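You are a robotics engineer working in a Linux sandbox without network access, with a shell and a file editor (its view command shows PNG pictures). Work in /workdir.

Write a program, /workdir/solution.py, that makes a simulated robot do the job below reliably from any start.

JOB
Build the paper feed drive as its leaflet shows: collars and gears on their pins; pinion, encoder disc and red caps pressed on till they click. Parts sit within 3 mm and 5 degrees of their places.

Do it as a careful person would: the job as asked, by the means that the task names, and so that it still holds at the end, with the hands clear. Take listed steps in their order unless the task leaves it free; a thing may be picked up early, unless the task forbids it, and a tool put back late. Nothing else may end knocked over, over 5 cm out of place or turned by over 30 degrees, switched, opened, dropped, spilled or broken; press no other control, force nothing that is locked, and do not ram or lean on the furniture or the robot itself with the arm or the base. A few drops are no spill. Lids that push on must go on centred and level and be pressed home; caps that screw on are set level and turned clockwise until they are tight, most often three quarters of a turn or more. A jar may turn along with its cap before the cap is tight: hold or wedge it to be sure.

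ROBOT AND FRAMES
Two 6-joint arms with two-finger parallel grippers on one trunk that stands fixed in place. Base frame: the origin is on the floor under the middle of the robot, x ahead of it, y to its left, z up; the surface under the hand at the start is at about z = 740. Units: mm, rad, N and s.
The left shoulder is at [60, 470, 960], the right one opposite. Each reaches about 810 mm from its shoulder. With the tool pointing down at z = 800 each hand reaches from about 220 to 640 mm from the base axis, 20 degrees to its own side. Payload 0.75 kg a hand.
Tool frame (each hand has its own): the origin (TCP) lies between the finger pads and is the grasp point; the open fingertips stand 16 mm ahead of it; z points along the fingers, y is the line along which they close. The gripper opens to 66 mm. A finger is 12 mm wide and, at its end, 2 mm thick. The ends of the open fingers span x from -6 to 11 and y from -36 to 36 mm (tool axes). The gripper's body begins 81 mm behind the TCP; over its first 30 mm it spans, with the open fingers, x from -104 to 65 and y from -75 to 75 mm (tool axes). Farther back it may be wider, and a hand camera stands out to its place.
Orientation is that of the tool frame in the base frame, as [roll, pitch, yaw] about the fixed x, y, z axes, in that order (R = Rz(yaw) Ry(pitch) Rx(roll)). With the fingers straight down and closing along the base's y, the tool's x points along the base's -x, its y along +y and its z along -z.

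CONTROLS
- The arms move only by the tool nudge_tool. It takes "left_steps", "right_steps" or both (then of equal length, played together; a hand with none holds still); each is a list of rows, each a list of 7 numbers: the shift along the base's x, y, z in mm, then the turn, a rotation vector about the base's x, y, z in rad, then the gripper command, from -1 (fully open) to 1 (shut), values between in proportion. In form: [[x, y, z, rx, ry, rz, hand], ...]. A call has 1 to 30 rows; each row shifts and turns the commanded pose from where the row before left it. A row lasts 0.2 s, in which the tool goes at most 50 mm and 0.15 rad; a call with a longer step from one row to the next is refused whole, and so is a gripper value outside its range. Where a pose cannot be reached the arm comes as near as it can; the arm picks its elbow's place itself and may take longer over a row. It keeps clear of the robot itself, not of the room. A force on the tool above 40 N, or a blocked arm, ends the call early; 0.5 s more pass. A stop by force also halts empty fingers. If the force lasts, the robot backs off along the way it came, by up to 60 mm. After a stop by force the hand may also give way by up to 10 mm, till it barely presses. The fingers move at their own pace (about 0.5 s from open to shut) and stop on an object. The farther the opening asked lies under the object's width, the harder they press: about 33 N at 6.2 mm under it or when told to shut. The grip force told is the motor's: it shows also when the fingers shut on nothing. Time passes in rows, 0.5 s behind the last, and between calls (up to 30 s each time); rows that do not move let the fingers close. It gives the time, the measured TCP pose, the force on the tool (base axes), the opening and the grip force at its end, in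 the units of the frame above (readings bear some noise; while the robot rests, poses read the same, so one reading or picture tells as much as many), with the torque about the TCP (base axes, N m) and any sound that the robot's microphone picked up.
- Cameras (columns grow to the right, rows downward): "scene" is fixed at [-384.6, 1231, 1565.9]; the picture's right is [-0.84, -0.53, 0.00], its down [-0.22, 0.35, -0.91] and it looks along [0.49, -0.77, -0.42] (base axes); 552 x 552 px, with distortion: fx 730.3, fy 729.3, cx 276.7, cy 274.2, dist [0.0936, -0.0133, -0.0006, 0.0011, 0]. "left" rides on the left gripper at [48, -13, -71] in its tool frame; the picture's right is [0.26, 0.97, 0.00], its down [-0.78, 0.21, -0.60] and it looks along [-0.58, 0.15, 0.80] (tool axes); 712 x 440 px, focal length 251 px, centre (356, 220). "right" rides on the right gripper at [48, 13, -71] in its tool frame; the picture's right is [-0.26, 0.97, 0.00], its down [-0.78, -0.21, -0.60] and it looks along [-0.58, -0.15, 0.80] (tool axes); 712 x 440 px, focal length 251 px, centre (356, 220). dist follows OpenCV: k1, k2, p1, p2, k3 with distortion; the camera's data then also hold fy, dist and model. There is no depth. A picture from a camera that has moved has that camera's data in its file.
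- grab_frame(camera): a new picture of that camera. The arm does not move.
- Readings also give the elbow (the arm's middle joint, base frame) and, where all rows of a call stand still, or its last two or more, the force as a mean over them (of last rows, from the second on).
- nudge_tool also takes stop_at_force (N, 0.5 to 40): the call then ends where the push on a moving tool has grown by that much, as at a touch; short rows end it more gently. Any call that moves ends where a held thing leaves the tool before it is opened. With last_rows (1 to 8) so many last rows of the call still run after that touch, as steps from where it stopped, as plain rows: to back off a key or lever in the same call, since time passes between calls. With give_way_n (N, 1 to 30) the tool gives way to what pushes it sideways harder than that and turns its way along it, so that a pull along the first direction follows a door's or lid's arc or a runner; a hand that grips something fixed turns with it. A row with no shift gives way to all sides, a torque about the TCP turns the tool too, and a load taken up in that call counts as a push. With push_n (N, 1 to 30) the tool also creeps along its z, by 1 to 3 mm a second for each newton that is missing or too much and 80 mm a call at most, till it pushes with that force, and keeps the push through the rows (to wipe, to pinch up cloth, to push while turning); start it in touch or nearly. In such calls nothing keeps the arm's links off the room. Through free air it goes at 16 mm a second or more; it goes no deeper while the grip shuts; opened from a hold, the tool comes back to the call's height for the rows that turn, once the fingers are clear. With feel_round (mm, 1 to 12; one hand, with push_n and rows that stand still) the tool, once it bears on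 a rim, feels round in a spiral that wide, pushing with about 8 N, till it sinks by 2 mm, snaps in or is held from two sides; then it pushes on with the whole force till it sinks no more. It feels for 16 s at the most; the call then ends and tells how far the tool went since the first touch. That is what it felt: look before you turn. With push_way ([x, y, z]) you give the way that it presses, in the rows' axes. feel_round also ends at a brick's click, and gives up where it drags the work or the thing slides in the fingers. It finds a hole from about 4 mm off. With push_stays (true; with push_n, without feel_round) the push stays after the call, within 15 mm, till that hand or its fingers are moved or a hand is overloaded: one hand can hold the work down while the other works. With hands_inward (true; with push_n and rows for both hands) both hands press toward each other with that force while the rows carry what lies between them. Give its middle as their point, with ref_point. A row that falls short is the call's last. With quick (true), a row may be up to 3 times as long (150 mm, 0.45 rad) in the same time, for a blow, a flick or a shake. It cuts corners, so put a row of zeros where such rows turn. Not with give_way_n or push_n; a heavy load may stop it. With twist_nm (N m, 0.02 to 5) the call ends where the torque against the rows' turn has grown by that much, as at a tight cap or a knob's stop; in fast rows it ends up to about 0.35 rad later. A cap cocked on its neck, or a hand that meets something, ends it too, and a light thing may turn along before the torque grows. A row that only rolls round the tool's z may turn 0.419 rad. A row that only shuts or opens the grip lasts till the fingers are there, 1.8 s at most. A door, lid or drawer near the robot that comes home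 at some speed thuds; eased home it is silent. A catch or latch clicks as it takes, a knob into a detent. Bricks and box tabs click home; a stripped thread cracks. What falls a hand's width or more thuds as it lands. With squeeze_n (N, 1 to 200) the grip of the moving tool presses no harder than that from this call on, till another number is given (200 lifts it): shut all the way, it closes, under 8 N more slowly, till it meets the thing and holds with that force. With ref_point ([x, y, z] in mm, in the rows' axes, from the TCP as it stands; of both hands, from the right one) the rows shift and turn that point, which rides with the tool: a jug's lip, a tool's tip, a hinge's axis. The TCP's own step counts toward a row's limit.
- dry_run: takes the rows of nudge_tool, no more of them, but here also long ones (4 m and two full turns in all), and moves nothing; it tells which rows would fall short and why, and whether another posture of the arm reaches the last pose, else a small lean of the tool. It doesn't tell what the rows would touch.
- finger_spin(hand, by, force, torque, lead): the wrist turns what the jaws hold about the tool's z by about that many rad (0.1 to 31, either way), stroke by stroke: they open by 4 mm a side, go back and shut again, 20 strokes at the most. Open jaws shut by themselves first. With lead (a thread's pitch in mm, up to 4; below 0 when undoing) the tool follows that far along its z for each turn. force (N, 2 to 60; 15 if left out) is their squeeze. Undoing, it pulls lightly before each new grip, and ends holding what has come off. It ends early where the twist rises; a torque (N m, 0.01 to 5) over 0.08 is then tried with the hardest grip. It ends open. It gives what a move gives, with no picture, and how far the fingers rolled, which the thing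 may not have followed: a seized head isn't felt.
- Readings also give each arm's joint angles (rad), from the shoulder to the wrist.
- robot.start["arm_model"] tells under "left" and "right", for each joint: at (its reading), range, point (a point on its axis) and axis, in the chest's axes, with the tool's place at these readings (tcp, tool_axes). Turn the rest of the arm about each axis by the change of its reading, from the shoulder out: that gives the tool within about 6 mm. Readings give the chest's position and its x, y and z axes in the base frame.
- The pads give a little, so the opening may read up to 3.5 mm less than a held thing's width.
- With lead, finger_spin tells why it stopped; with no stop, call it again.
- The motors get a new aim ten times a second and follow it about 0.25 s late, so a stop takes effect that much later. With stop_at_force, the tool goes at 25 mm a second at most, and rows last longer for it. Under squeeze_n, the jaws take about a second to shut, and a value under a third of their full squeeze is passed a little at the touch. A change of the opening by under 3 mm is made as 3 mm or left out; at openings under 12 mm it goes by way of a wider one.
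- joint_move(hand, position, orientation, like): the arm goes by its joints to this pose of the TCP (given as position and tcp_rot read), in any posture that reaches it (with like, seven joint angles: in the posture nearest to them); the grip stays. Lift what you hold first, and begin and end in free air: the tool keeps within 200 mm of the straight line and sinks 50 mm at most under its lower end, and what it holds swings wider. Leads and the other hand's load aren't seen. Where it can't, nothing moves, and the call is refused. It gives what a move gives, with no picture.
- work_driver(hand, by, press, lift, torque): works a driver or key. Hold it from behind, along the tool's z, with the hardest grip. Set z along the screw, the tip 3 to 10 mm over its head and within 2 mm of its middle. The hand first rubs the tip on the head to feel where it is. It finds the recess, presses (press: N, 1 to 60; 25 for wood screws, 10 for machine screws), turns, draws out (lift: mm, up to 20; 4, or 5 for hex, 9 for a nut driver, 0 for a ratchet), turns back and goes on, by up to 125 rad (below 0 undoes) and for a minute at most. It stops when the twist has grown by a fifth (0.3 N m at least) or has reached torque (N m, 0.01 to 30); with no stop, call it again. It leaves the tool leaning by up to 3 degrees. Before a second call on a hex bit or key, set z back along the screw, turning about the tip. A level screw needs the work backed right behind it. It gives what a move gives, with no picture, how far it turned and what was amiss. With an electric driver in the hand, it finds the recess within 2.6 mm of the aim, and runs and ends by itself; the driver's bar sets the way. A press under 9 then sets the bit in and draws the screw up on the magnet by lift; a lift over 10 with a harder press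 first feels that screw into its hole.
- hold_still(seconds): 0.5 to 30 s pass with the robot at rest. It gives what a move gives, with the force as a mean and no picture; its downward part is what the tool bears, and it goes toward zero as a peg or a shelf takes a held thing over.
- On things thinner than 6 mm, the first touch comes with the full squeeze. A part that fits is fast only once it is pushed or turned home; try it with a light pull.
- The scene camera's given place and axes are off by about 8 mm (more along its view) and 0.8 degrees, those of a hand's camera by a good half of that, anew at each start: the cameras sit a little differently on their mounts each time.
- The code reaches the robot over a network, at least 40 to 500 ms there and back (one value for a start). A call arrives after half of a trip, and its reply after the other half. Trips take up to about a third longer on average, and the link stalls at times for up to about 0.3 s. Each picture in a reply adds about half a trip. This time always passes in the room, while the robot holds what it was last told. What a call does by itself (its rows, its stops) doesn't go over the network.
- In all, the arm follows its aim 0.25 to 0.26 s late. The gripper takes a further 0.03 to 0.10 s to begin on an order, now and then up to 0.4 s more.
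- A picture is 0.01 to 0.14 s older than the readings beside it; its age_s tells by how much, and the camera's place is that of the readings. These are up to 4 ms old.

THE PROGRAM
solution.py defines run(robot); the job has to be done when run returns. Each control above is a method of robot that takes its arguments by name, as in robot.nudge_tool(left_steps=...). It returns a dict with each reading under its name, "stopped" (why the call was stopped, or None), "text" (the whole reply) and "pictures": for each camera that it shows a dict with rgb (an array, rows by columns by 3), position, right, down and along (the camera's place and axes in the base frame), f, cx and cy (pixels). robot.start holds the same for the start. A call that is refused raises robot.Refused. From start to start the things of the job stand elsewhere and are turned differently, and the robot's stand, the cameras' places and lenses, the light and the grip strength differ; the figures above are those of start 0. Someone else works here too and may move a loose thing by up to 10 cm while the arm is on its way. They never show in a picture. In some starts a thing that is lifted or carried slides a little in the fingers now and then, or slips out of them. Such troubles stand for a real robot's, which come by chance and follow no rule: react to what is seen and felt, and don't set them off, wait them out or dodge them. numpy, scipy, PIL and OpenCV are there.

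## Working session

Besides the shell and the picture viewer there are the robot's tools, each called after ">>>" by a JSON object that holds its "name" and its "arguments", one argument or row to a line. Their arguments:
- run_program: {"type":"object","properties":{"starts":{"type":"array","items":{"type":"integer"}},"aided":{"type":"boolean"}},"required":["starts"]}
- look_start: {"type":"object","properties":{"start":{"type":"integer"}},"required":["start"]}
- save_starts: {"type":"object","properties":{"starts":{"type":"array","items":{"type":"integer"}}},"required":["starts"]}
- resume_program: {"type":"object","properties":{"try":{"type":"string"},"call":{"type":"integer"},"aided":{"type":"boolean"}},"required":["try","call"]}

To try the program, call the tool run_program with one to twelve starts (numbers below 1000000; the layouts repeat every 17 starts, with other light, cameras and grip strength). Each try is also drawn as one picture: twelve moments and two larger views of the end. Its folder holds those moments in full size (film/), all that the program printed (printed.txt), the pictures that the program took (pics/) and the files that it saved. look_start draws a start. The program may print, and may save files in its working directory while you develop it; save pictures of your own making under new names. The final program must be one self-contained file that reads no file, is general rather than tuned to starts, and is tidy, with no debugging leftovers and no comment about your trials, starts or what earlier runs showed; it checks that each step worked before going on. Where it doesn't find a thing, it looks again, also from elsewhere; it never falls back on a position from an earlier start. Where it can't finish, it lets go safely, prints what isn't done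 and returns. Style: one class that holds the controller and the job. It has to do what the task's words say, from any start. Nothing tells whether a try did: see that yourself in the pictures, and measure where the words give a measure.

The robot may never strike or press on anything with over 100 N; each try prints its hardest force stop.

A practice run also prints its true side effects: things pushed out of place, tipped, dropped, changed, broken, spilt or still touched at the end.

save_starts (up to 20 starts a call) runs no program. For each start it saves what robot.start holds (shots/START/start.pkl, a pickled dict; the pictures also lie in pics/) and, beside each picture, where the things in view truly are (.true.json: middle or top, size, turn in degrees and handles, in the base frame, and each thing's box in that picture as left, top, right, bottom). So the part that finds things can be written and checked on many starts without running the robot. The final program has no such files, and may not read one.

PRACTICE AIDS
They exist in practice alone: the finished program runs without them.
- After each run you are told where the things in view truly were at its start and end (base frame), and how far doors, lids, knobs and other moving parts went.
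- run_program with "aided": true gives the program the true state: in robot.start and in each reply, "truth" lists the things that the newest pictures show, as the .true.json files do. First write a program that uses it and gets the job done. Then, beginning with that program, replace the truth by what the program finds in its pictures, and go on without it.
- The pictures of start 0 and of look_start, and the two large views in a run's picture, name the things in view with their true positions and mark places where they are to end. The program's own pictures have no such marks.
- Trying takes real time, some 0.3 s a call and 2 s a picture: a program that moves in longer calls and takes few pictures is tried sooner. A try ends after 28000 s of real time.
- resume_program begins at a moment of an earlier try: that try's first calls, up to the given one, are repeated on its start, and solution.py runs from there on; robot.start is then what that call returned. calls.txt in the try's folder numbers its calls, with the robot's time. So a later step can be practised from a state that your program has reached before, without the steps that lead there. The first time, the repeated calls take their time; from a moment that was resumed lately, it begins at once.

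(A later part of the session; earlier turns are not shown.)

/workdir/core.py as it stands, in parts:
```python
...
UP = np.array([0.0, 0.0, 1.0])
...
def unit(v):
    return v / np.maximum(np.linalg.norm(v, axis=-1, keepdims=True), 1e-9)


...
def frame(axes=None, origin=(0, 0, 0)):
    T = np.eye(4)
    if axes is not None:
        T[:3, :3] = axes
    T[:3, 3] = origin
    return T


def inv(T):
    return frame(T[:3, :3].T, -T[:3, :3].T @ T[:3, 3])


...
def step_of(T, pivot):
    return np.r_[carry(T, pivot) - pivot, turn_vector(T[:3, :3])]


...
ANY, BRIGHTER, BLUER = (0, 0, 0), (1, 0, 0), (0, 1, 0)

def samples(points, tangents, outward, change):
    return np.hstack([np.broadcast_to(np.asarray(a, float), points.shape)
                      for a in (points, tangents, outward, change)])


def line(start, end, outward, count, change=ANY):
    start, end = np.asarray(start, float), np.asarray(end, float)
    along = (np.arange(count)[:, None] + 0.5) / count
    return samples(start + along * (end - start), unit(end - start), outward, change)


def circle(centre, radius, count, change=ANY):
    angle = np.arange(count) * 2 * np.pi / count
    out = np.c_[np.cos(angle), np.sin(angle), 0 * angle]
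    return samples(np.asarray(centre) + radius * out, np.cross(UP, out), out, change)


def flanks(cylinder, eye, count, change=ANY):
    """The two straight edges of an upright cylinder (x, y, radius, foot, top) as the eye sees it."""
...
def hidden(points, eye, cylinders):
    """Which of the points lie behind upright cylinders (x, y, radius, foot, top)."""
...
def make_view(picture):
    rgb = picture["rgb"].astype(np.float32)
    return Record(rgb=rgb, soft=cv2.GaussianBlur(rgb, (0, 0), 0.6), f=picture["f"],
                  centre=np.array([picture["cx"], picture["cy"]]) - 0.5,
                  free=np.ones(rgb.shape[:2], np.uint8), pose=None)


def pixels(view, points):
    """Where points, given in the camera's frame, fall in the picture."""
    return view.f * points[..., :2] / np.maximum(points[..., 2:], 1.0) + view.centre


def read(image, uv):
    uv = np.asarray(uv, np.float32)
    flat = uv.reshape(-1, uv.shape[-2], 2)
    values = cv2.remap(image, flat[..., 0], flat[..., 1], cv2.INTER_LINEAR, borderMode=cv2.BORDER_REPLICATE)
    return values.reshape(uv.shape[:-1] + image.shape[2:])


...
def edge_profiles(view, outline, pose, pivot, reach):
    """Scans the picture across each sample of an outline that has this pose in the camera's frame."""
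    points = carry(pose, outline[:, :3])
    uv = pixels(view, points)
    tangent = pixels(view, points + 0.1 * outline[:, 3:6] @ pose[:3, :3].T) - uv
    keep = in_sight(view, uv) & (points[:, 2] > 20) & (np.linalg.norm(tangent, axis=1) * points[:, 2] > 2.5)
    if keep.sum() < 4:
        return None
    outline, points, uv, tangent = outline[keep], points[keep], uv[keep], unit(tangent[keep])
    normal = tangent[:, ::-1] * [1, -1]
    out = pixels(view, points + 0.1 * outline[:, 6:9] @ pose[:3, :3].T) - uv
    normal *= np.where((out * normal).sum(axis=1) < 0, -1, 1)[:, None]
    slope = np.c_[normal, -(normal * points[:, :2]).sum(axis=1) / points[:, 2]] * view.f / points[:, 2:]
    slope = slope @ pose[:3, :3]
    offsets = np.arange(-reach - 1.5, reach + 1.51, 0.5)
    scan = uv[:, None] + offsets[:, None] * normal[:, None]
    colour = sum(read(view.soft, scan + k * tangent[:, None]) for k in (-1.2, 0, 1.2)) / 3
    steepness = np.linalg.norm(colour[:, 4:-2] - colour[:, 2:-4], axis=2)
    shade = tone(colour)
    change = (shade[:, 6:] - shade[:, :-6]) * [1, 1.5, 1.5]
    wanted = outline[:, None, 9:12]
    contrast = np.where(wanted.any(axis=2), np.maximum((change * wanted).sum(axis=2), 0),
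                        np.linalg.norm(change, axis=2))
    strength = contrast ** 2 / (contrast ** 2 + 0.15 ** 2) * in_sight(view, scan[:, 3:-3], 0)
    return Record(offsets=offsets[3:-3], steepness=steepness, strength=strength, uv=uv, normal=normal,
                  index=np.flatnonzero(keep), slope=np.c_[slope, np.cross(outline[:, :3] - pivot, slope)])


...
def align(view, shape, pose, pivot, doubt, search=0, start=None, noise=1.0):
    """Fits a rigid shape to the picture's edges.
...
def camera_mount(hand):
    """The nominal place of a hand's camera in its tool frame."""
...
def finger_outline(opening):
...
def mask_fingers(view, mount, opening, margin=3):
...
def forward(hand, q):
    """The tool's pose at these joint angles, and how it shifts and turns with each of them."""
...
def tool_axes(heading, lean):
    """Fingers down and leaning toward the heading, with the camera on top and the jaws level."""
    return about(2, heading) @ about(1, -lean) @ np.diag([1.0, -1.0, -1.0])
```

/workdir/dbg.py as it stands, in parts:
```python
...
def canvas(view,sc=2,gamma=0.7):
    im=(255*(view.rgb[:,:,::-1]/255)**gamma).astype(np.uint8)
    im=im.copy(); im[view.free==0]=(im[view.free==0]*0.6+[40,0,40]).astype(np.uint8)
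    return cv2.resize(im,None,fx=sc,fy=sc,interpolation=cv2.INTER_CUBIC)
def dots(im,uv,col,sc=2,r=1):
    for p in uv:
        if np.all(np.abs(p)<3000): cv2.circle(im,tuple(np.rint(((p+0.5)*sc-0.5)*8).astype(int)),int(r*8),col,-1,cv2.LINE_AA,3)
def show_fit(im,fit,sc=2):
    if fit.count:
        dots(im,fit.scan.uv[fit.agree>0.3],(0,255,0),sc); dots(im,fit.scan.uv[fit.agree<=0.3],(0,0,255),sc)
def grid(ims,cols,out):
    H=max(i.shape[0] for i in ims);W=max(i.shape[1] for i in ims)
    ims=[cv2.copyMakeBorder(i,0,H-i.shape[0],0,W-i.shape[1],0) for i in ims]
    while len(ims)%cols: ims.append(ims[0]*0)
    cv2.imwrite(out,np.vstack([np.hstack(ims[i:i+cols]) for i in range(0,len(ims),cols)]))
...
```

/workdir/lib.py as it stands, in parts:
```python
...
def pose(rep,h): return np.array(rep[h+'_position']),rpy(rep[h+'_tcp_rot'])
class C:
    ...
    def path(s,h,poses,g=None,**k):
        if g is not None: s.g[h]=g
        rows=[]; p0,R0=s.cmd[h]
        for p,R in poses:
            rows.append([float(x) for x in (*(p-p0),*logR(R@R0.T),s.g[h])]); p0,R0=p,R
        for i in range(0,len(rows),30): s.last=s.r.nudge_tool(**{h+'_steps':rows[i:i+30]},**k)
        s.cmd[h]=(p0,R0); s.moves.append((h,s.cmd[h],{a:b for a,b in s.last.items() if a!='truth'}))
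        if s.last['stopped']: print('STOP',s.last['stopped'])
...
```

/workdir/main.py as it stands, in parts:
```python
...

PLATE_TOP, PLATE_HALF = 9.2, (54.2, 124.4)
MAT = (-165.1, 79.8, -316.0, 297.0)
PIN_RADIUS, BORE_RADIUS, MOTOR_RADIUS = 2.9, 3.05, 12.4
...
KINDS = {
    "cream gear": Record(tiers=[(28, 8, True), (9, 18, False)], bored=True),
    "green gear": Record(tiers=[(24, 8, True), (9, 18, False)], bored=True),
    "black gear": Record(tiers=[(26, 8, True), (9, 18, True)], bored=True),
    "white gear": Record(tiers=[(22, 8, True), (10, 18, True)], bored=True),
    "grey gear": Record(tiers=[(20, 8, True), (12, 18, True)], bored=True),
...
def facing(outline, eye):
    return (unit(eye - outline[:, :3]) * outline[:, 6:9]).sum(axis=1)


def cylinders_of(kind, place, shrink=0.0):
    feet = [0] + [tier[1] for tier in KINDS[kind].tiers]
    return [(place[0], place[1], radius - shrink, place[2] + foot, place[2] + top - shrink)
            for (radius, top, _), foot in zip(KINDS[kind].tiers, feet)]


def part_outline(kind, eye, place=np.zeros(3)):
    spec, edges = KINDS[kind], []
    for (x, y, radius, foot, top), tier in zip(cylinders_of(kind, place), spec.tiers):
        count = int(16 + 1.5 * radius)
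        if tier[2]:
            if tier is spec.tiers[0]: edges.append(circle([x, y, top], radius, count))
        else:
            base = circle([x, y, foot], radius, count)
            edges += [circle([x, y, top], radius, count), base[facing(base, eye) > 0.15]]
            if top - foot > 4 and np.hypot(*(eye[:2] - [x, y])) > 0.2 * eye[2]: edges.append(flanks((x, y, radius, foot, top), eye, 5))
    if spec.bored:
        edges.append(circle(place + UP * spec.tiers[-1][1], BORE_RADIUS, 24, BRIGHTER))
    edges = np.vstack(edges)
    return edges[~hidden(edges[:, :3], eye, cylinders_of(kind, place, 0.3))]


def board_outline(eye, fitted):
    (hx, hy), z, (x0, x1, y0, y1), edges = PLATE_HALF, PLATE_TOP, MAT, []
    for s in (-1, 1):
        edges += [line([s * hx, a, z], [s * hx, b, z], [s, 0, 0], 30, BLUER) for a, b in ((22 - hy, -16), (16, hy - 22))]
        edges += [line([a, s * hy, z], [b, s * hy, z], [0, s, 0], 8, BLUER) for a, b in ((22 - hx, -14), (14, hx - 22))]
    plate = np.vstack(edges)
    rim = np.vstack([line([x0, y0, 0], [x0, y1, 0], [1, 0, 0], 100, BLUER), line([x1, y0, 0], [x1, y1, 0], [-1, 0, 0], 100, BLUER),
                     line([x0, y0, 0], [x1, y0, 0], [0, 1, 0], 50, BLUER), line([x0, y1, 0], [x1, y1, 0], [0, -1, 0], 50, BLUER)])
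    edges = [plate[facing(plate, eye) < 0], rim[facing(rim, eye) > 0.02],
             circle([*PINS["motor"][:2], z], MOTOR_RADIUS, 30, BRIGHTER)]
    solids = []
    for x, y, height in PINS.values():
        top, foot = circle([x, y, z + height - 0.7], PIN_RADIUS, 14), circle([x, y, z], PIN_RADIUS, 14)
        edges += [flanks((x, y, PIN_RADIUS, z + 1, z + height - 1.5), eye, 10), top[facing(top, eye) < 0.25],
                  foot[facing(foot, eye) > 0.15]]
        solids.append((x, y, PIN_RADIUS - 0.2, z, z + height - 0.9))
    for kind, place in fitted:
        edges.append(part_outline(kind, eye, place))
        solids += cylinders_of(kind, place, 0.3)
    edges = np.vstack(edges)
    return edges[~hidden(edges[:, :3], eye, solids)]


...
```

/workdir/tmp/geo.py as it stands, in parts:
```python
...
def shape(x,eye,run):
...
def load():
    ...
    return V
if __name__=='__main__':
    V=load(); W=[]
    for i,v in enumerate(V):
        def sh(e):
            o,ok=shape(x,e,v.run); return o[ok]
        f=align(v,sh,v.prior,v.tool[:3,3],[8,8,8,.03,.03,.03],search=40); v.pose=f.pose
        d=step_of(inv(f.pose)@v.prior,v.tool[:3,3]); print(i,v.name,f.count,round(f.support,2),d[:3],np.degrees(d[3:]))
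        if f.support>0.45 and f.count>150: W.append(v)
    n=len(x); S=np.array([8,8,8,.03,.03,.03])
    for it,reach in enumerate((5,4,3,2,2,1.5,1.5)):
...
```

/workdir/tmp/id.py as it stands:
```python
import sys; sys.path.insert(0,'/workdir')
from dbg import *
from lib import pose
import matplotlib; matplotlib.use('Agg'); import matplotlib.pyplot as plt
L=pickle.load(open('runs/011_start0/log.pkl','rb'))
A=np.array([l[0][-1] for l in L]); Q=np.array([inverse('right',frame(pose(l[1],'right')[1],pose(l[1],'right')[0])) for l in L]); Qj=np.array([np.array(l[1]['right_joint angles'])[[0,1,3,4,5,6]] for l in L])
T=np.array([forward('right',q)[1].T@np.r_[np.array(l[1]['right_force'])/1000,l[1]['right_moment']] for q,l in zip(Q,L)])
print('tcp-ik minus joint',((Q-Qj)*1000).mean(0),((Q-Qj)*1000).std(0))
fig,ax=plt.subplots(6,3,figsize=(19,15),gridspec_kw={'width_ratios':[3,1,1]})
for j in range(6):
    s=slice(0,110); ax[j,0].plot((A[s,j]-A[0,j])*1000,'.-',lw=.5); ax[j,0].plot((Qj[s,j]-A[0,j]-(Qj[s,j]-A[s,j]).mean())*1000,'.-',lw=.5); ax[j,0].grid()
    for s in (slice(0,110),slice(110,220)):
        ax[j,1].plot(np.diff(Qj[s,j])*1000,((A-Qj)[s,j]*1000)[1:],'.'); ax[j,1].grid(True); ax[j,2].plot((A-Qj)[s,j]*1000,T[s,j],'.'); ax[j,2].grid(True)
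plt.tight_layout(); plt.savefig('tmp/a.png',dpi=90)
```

View /workdir/tmp/a.png

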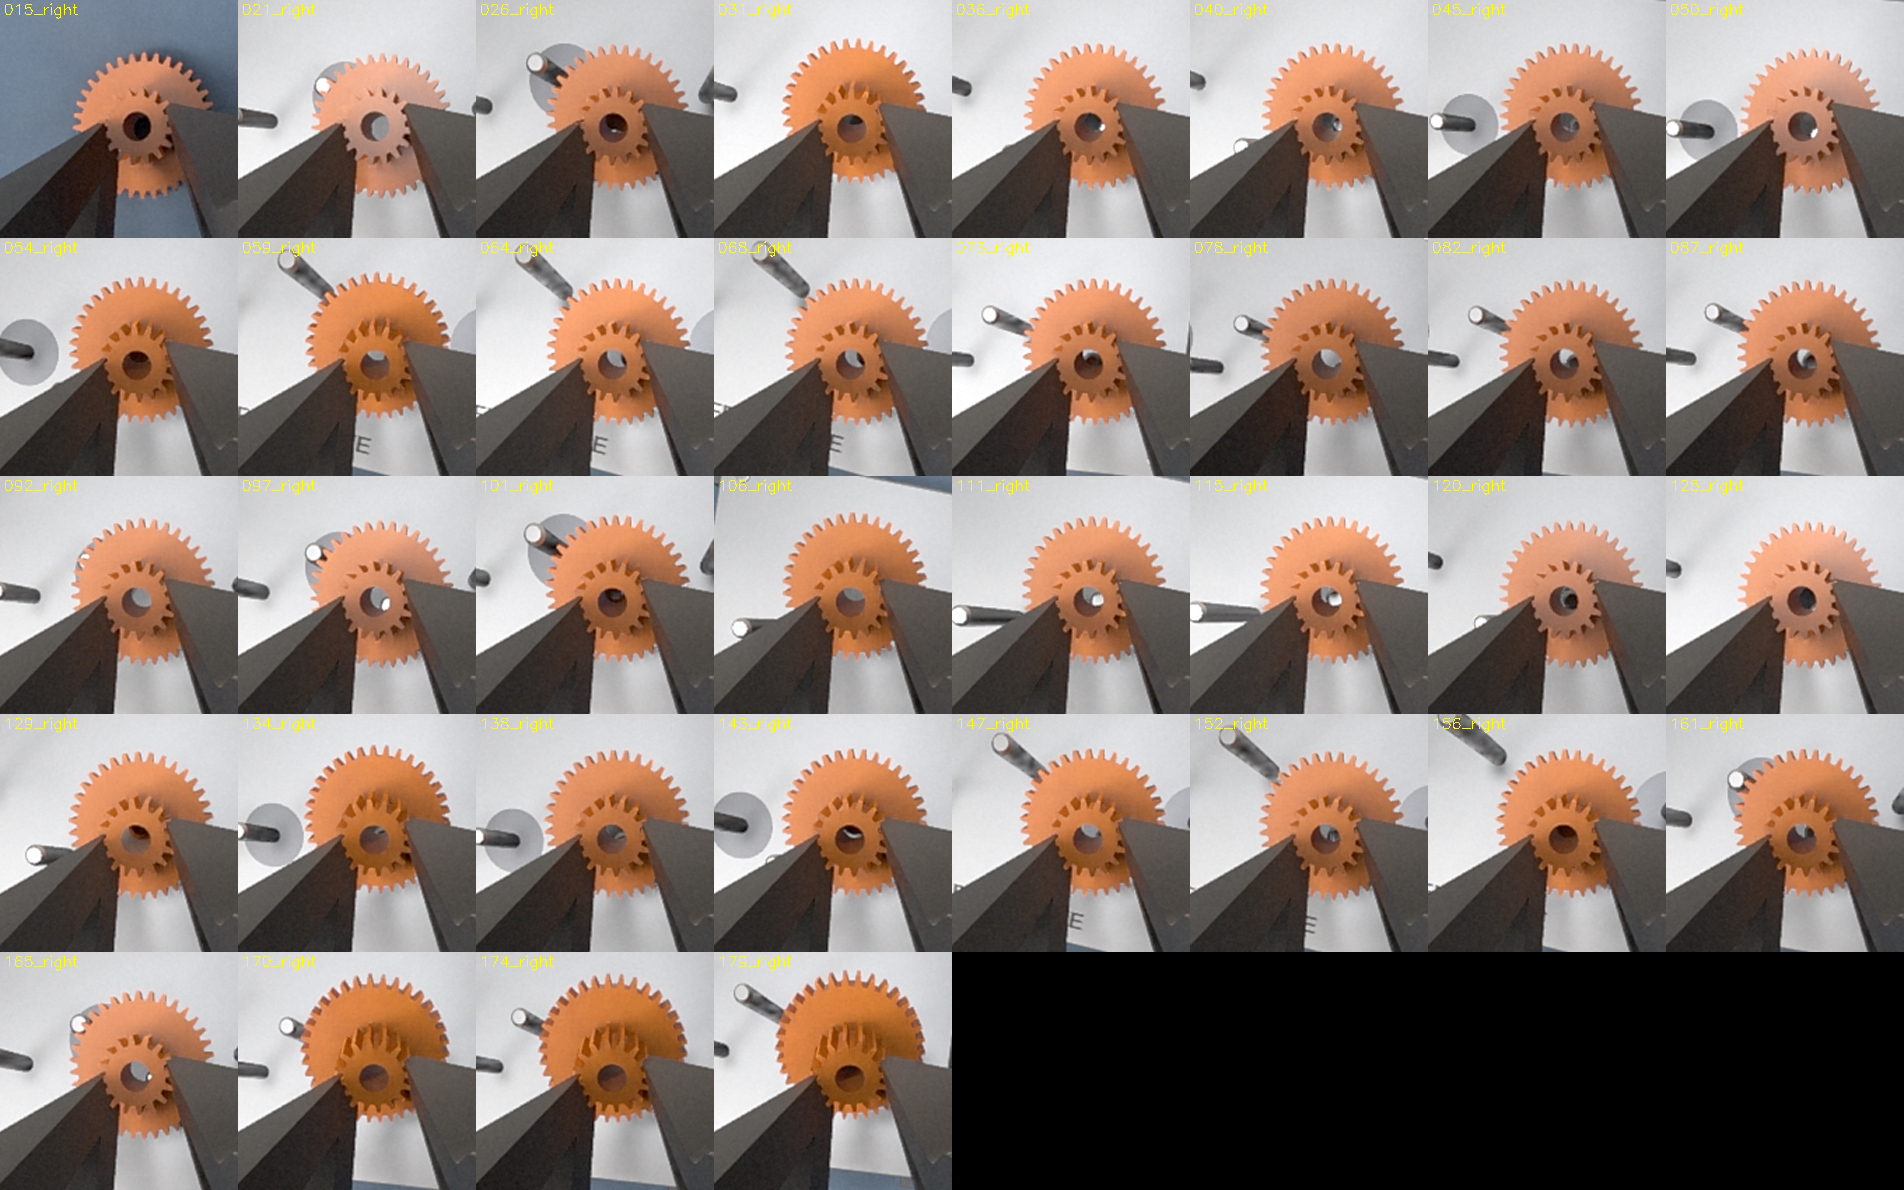

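```bash
cd /workdir && cat >> dbg.py <<'EOF'
def plot(series,w=400,h=230,lines=False,title=''):
    im=np.full((h,w,3),255,np.uint8); X=np.concatenate([s[0] for s in series]); Y=np.concatenate([s[1] for s in series])
    x0,x1,y0,y1=X.min(),X.max()+1e-9,Y.min(),Y.max()+1e-9
    f=lambda x,y:np.c_[35+(np.asarray(x)-x0)/(x1-x0)*(w-42),h-18-(np.asarray(y)-y0)/(y1-y0)*(h-26)]
    def ticks(a,b):
        s=10**np.floor(np.log10((b-a)/4)); s*=min([1,2,5,10],key=lambda k:abs((b-a)/(k*s)-6)); return np.arange(np.ceil(a/s),b/s)*s
    for t in ticks(x0,x1): p=f([t,t],[y0,y1]).astype(int); cv2.line(im,p[0],p[1],(220,)*3); cv2.putText(im,f'{t:g}',(p[0,0]-8,h-4),0,.35,0)
    for t in ticks(y0,y1): p=f([x0,x1],[t,t]).astype(int); cv2.line(im,p[0],p[1],(220,)*3); cv2.putText(im,f'{t:g}',(1,p[0,1]+3),0,.35,0)
    for (x,y),c in zip(series,[(200,60,0),(0,60,230),(0,160,0),(160,0,160)]*3):
        p=f(x,y); dots(im,p,c,1,1.8)
        if lines: cv2.polylines(im,[p.astype(np.int32)],False,c,1,cv2.LINE_AA)
    cv2.putText(im,title,(40,12),0,.4,0); return im
EOF
python3 - <<'EOF'
s=open('/workdir/tmp/id.py').read()
s=s.replace("import matplotlib; matplotlib.use('Agg'); import matplotlib.pyplot as plt\n","")
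s=s[:s.index('fig,ax')]+'''
if __name__=='__main__':
  rows=[]; S=(slice(0,110),slice(110,220))
  for j in range(6):
    s=S[0]; k=np.arange(110)
    rows.append(np.hstack([plot([(k,(A[s,j]-A[0,j])*1000),(k,(Qj[s,j]-A[0,j]-(Qj[s,j]-A[s,j]).mean())*1000)],1100,lines=True),
      plot([(np.diff(Qj[s,j])*1000,((A-Qj)[s,j]*1000)[1:]) for s in S],title='lead vs motion'),plot([((A-Qj)[s,j]*1000,T[s,j]) for s in S],title='torque vs lead')]))
  cv2.imwrite('tmp/a.png',np.vstack(rows))
'''
open('/workdir/tmp/id.py','w').write(s)
EOF
python3 tmp/id.py
```

```text
tcp-ik minus joint [-0.04 -1.19  1.43  0.79  0.43  0.12] [0.7  0.71 1.   1.25 1.15 1.36]
```

View /workdir/tmp/a.png

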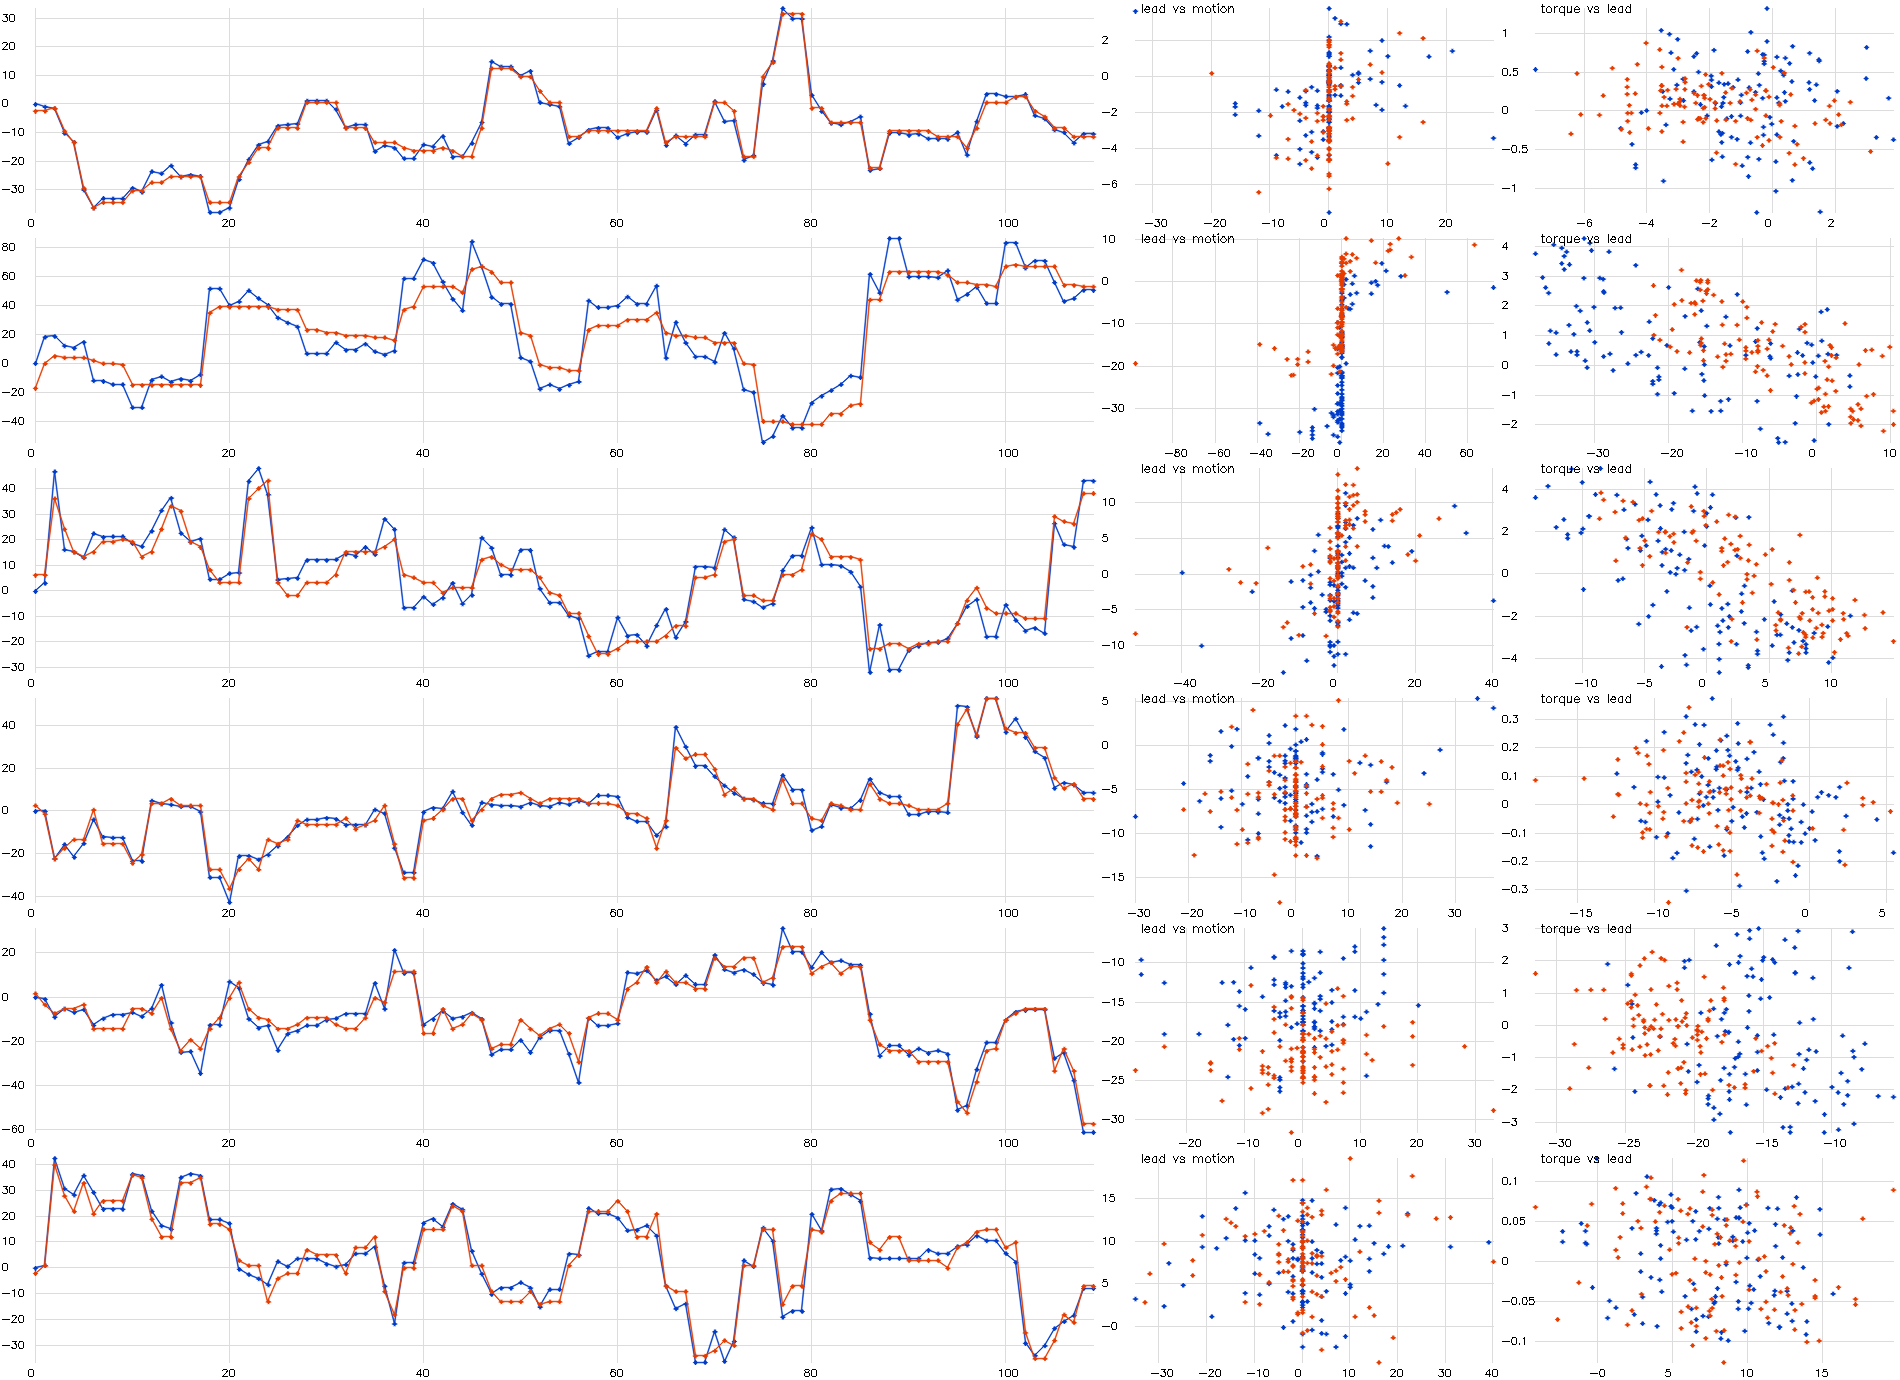

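```bash
cd /workdir && cat > tmp/id2.py <<'EOF'
import sys; sys.path.insert(0,'/workdir/tmp')
from id import *
from scipy.optimize import least_squares
N=len(L); half=np.arange(N)>=110
def sim(j,p,one=True):
    out=np.zeros(N)
    for k in range(N):
        if k in(0,110): out[k]=Q[k,j]; continue
        d,b=(p[0],p[1]) if k<110 else (p[2],p[3]); q=Q[k-1,j]; a=A[k,j]-d
        dt=L[k][1]['time']-L[k-1][1]['time']
        q=np.clip(q,a-b,a+b); q+=(a-q)*(1-np.exp(-abs(p[4])*dt)); out[k]=q
    return out
R=[]
for j in range(6):
    m=[(A-Q)[s,j].mean() for s in (~half,half)]
    f=least_squares(lambda p:(sim(j,p)-Q[:,j])*1000,[m[0],.003,m[1],.003,.05],x_scale=[.01,.01,.01,.01,.1]); R.append(-f.fun)
    print(j,f.x[:4]*1000,f.x[4],'rms',f.fun.std(),'null rms',f.fun[9::10].std(),'lag1',np.corrcoef(f.fun[1:],f.fun[:-1])[0,1])
R=np.array(R).T; print(np.corrcoef(R.T))
X=np.array([forward('right',q)[1]@r/1000 for q,r in zip(Q,R)]); u=np.array([.7,.7,0]); print('tcp noise radial,tang,z',(X[:,:3]@u).std(),(X[:,:3]@[-.7,.7,0]).std(),X[:,2].std(),X[:,3:].std(0)*1000)
for n in (1,2,3,4,5,6): k=np.array([len(l[0])==n for l in L]); print(n,k.sum(),R[k].std(0))
rest=np.array([sum(np.allclose(a,l[0][-1]) for a in l[0])-1 for l in L])
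for n in (0,1,2): print('rest',n,R[rest==n].std(0))
dA=np.r_[np.zeros((1,6)),np.diff(A,axis=0)]*1000; dA[110]=0
for j in range(6): 
    z=(dA[:,j]==0)&(np.abs(dA).sum(1)>0); print(j,'unchanged aim: motion',(np.diff(Q[:,j])*1000)[z[1:]].std(), 'regress',np.linalg.lstsq(dA,R[:,j],rcond=None)[0])
E=np.array([Rotation.from_matrix(forward('right',a)[0][:3,:3]).as_euler('xyz') for a in A]); Pp=np.array([forward('right',a)[0][:3,3] for a in A])
for name,V,qs in (('euler',E,np.linspace(.003,.03,3000)),('joint',A,np.linspace(.003,.03,3000)),('pos',Pp,np.linspace(.8,6,3000))):
  for i in range(V.shape[1]):
    Z=np.exp(2j*np.pi*V[:,i][None]/qs[:,None]); c=np.abs(Z@(R/R.std(0)))/N; a,b=np.unravel_index(c.argmax(),c.shape); print(name,i,round(qs[a],4),b,round(c.max(),2))
EOF
python3 tmp/id2.py
```

```text
tcp-ik minus joint [-0.04 -1.19  1.43  0.79  0.43  0.12] [0.7  0.71 1.   1.25 1.15 1.36]
0 [-0.77  2.17 -1.77  2.44] 0.1984872362458157 rms 1.1875385717475906 null rms 0.6303861745186626 lag1 0.13831439206266874
1 [-15.9   19.18  -5.25  14.12] -0.05862339445757791 rms 1.333931441707449 null rms 0.9468778505400277 lag1 0.07180035867409076
2 [-2.51  8.83  1.41  8.96] 0.19257793465642506 rms 2.722562770887549 null rms 1.950191558351498 lag1 0.2216699058839789
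3 [-4.91  3.58 -6.38  7.13] 0.48687369981002027 rms 3.10458549356327 null rms 2.02866263961827 lag1 -0.0005626432740649947
4 [-15.05   8.15 -22.07   5.14] 0.4685368327026801 rms 3.2797129313147453 null rms 1.5148431066885266 lag1 0.08271617080422487
5 [7.48 5.7  8.06 7.7 ] 0.6391349586018944 rms 3.8735498840516196 null rms 2.9142273956016527 lag1 0.03279227039834902
[[ 1.    0.   -0.12 -0.42  0.1   0.47]
 [ 0.    1.   -0.47  0.04  0.19 -0.06]
 [-0.12 -0.47  1.   -0.   -0.55  0.05]
 [-0.42  0.04 -0.    1.   -0.01 -0.75]
 [ 0.1   0.19 -0.55 -0.01  1.   -0.01]
 [ 0.47 -0.06  0.05 -0.75 -0.01  1.  ]]
tcp noise radial,tang,z 0.7013598050220335 0.577345395314592 0.7919432271599697 [2.5  2.45 2.49]
1 30 [1.15 1.36 2.22 3.54 2.01 3.46]
2 43 [1.16 1.54 2.69 2.71 3.07 3.11]
3 55 [1.38 1.38 2.98 2.92 3.68 3.59]
4 48 [0.97 1.   2.61 3.18 2.85 4.11]
5 28 [1.28 1.47 2.45 3.03 4.03 4.5 ]
6 16 [0.98 0.97 3.37 2.97 3.51 3.51]
rest 0 [1.19 1.4  2.71 3.32 2.83 3.83]
rest 1 [1.22 1.34 2.56 2.75 3.61 3.72]
rest 2 [1.14 1.21 2.9  3.16 3.38 4.  ]
0 unchanged aim: motion 0.2717651768452842 regress [ 0.03  0.   -0.    0.    0.01 -0.  ]
1 unchanged aim: motion 0.5988570283543287 regress [-0.01  0.    0.01 -0.04  0.01 -0.01]
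2 unchanged aim: motion 1.0472979416159003 regress [0.01 0.04 0.02 0.04 0.01 0.01]
3 unchanged aim: motion 1.7488928290888306 regress [-0.08 -0.01  0.   -0.01  0.03 -0.  ]
4 unchanged aim: motion 2.324800250372981 regress [ 0.06 -0.03 -0.07 -0.03 -0.01 -0.  ]
5 unchanged aim: motion 2.338537176605403 regress [0.1  0.01 0.01 0.05 0.02 0.02]
euler 0 0.0035 2 0.18
euler 1 0.0094 4 0.18
euler 2 0.0034 3 0.19
joint 0 0.0083 1 0.18
joint 1 0.0037 3 0.19
joint 2 0.0138 2 0.21
joint 3 0.003 5 0.19
joint 4 0.0104 2 0.19
joint 5 0.0266 3 0.16
pos 0 0.9786 4 0.18
pos 1 1.4901 3 0.19
pos 2 4.8972 3 0.18
```

```bash
cd /workdir
python3 - <<'EOF'
s=open('core.py').read()
s=s.replace('''def samples(points, tangents, outward, change):
    return np.hstack([np.broadcast_to(np.asarray(a, float), points.shape)
                      for a in (points, tangents, outward, change)])
''','''def samples(points, tangents, outward, change, toothed=False):
    columns = [np.broadcast_to(np.asarray(a, float), points.shape) for a in (points, tangents, outward, change)]
    return np.hstack(columns + [np.full((len(points), 1), float(toothed))])
''').replace("def circle(centre, radius, count, change=ANY):","def circle(centre, radius, count, change=ANY, toothed=False):").replace("np.cross(UP, out), out, change)","np.cross(UP, out), out, change, toothed)")
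s=s.replace('''    outline, points, uv, tangent = outline[keep], points[keep], uv[keep], unit(tangent[keep])
    normal = tangent[:, ::-1] * [1, -1]
    out = pixels(view, points + 0.1 * outline[:, 6:9] @ pose[:3, :3].T) - uv
''','''    outline, points, uv, tangent = outline[keep], points[keep], uv[keep], tangent[keep]
    normal = unit(tangent)[:, ::-1] * [1, -1]
    out = pixels(view, points + 0.1 * outline[:, 6:9] @ pose[:3, :3].T) - uv
''').replace('''    colour = sum(read(view.soft, scan + k * tangent[:, None]) for k in (-1.2, 0, 1.2)) / 3
''','''    toothed = outline[:, 12] > 0
    tangent = np.where(toothed[:, None], 10.5 * tangent, 1.2 * unit(tangent))
    colour = sum(read(view.soft, scan + k * tangent[:, None]) for k in (-1, 0, 1)) / 3
    if toothed.any():
        across = 7.5 * out[toothed, None]
        colour[toothed] = sum(read(view.soft, scan[toothed] + k * tangent[toothed, None] + j * across)
                              for k in (-1, 0, 1) for j in (-1, 0, 1)) / 9
''').replace("strength = contrast ** 2 / (contrast ** 2 + 0.15 ** 2) *","strength = contrast ** 2 / (contrast ** 2 + np.where(toothed, 0.08, 0.15)[:, None] ** 2) *")
open('core.py','w').write(s)
s=open('main.py').read()
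a=s.index('def part_outline'); b=s.index('def board_outline')
s=s[:a]+'''def part_outline(kind, eye, place=np.zeros(3)):
    spec, edges = KINDS[kind], []
    for (x, y, radius, foot, top), (_, _, toothed) in zip(cylinders_of(kind, place), spec.tiers):
        count = int(16 + 2 * radius)
        upper, lower = (circle([x, y, z], radius - 0.1 * toothed, count, ANY, toothed) for z in (top, foot))
        turned = facing(upper, eye)
        if toothed:
            edges += [upper[turned < 0.03], lower[turned > 0.1]]
        else:
            edges += [upper, lower[turned > 0.12]]
            if top - foot > 4 and turned.max() > 0.2:
                edges.append(flanks((x, y, radius, foot, top), eye, 5))
    edges = np.vstack(edges)
    edges = edges[~hidden(edges[:, :3], eye, cylinders_of(kind, place, 0.4))]
    if not spec.bored:
        return edges
    top = place + UP * spec.tiers[-1][1]
    mouth = circle(place, BORE_RADIUS, 24)
    through = mouth[:, :3] + (eye - mouth[:, :3]) * (top[2] - place[2]) / max(eye[2] - place[2], 1)
    return np.vstack([edges, circle(top, BORE_RADIUS, 32, BRIGHTER),
                      mouth[np.linalg.norm(through - top, axis=1) < BORE_RADIUS - 1]])


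'''+s[b:]
s=s.replace("PLATE_TOP, PLATE_HALF = 9.2","PLATE_TOP, PLATE_HALF = 9.6")
open('main.py','w').write(s)
EOF
cat > tmp/held.py <<'EOF'
import sys,json,glob; sys.path.insert(0,'/workdir')
from main import *
from dbg import *
def pic(f):
    d=json.load(open(f[:-4]+'.json')); d['rgb']=cv2.imread(f)[:,:,::-1]; return d
if __name__=='__main__':
  F=sorted(glob.glob('runs/010_start0/pics/*right.png')); N=camera_mount('right')
  M=inv(align(make_view(pic(F[0])),lambda e:finger_outline(66),inv(N),N[:3,3],[4,4,4,.005,.005,.005],search=45).pose)
  R=tool_axes(0,.5).T; load=frame(R,np.array([8.9,.4,7.9])-R[:,2]*18); ims=[]
  for f in F[4:-1]:
    v=make_view(pic(f)); mask_fingers(v,M,14.3)
    ft=align(v,lambda e:part_outline('orange gear',e),inv(M)@load,[0,0,13],[1.5,.6,1,.02,.12,1e-4],search=14,noise=1.5)
    d=step_of(inv(load)@M@ft.pose,np.array([0,0,13.])); print(f[-13:-10],round(ft.support,2),d[:3],np.degrees(d[3:5]))
    im=canvas(v,3); show_fit(im,ft,3); ims.append(im[240:690,780:1230])
  grid(ims[::5][:12]+ims[-4:],4,'tmp/a.png')
EOF
python3 tmp/held.py | awk 'NR%3==1'
```

```text
015 0.56 [-0.26  0.41  0.22] [ 0.29 -2.25]
024 0.47 [-0.24  0.32 -0.49] [0.11 5.41]
031 0.57 [0.55 0.45 0.23] [  0.33 -13.96]
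038 0.55 [0.32 0.49 0.09] [ 0.07 -6.29]
045 0.59 [0.37 0.47 0.14] [ 0.15 -6.92]
052 0.56 [0.19 0.38 0.09] [ 0.27 -1.74]
059 0.43 [1.35 0.3  0.17] [  0.33 -16.24]
066 0.55 [ 0.83  0.44 -0.08] [ 0.08 -8.78]
073 0.61 [0.31 0.4  0.33] [  0.13 -11.43]
080 0.53 [0.6  0.49 0.13] [-0.03 -6.25]
087 0.52 [0.62 0.44 0.2 ] [ 0.17 -5.96]
094 0.54 [0.59 0.67 0.02] [ 0.11 -5.8 ]
101 0.55 [0.75 0.35 0.08] [-0.06 -8.86]
108 0.55 [0.78 0.63 0.1 ] [-0.05 -7.96]
115 0.53 [0.68 0.58 0.45] [ 0.05 -7.7 ]
122 0.55 [0.59 0.65 0.2 ] [ 0.32 -3.64]
129 0.57 [1.02 0.37 0.19] [ 0.04 -9.87]
136 0.55 [1.44 0.4  0.3 ] [ -0.02 -13.24]
143 0.6 [1.46 0.41 0.29] [ -0.15 -13.95]
150 0.47 [1.16 0.62 0.2 ] [-0.05 -9.08]
156 0.56 [1.34 0.43 0.42] [  0.09 -12.16]
163 0.51 [1.17 0.7  0.34] [-0.11 -9.54]
170 0.32 [1.35 0.39 0.37] [ -0.03 -15.59]
177 0.33 [1.33 0.43 0.31] [ -0.07 -15.47]
```

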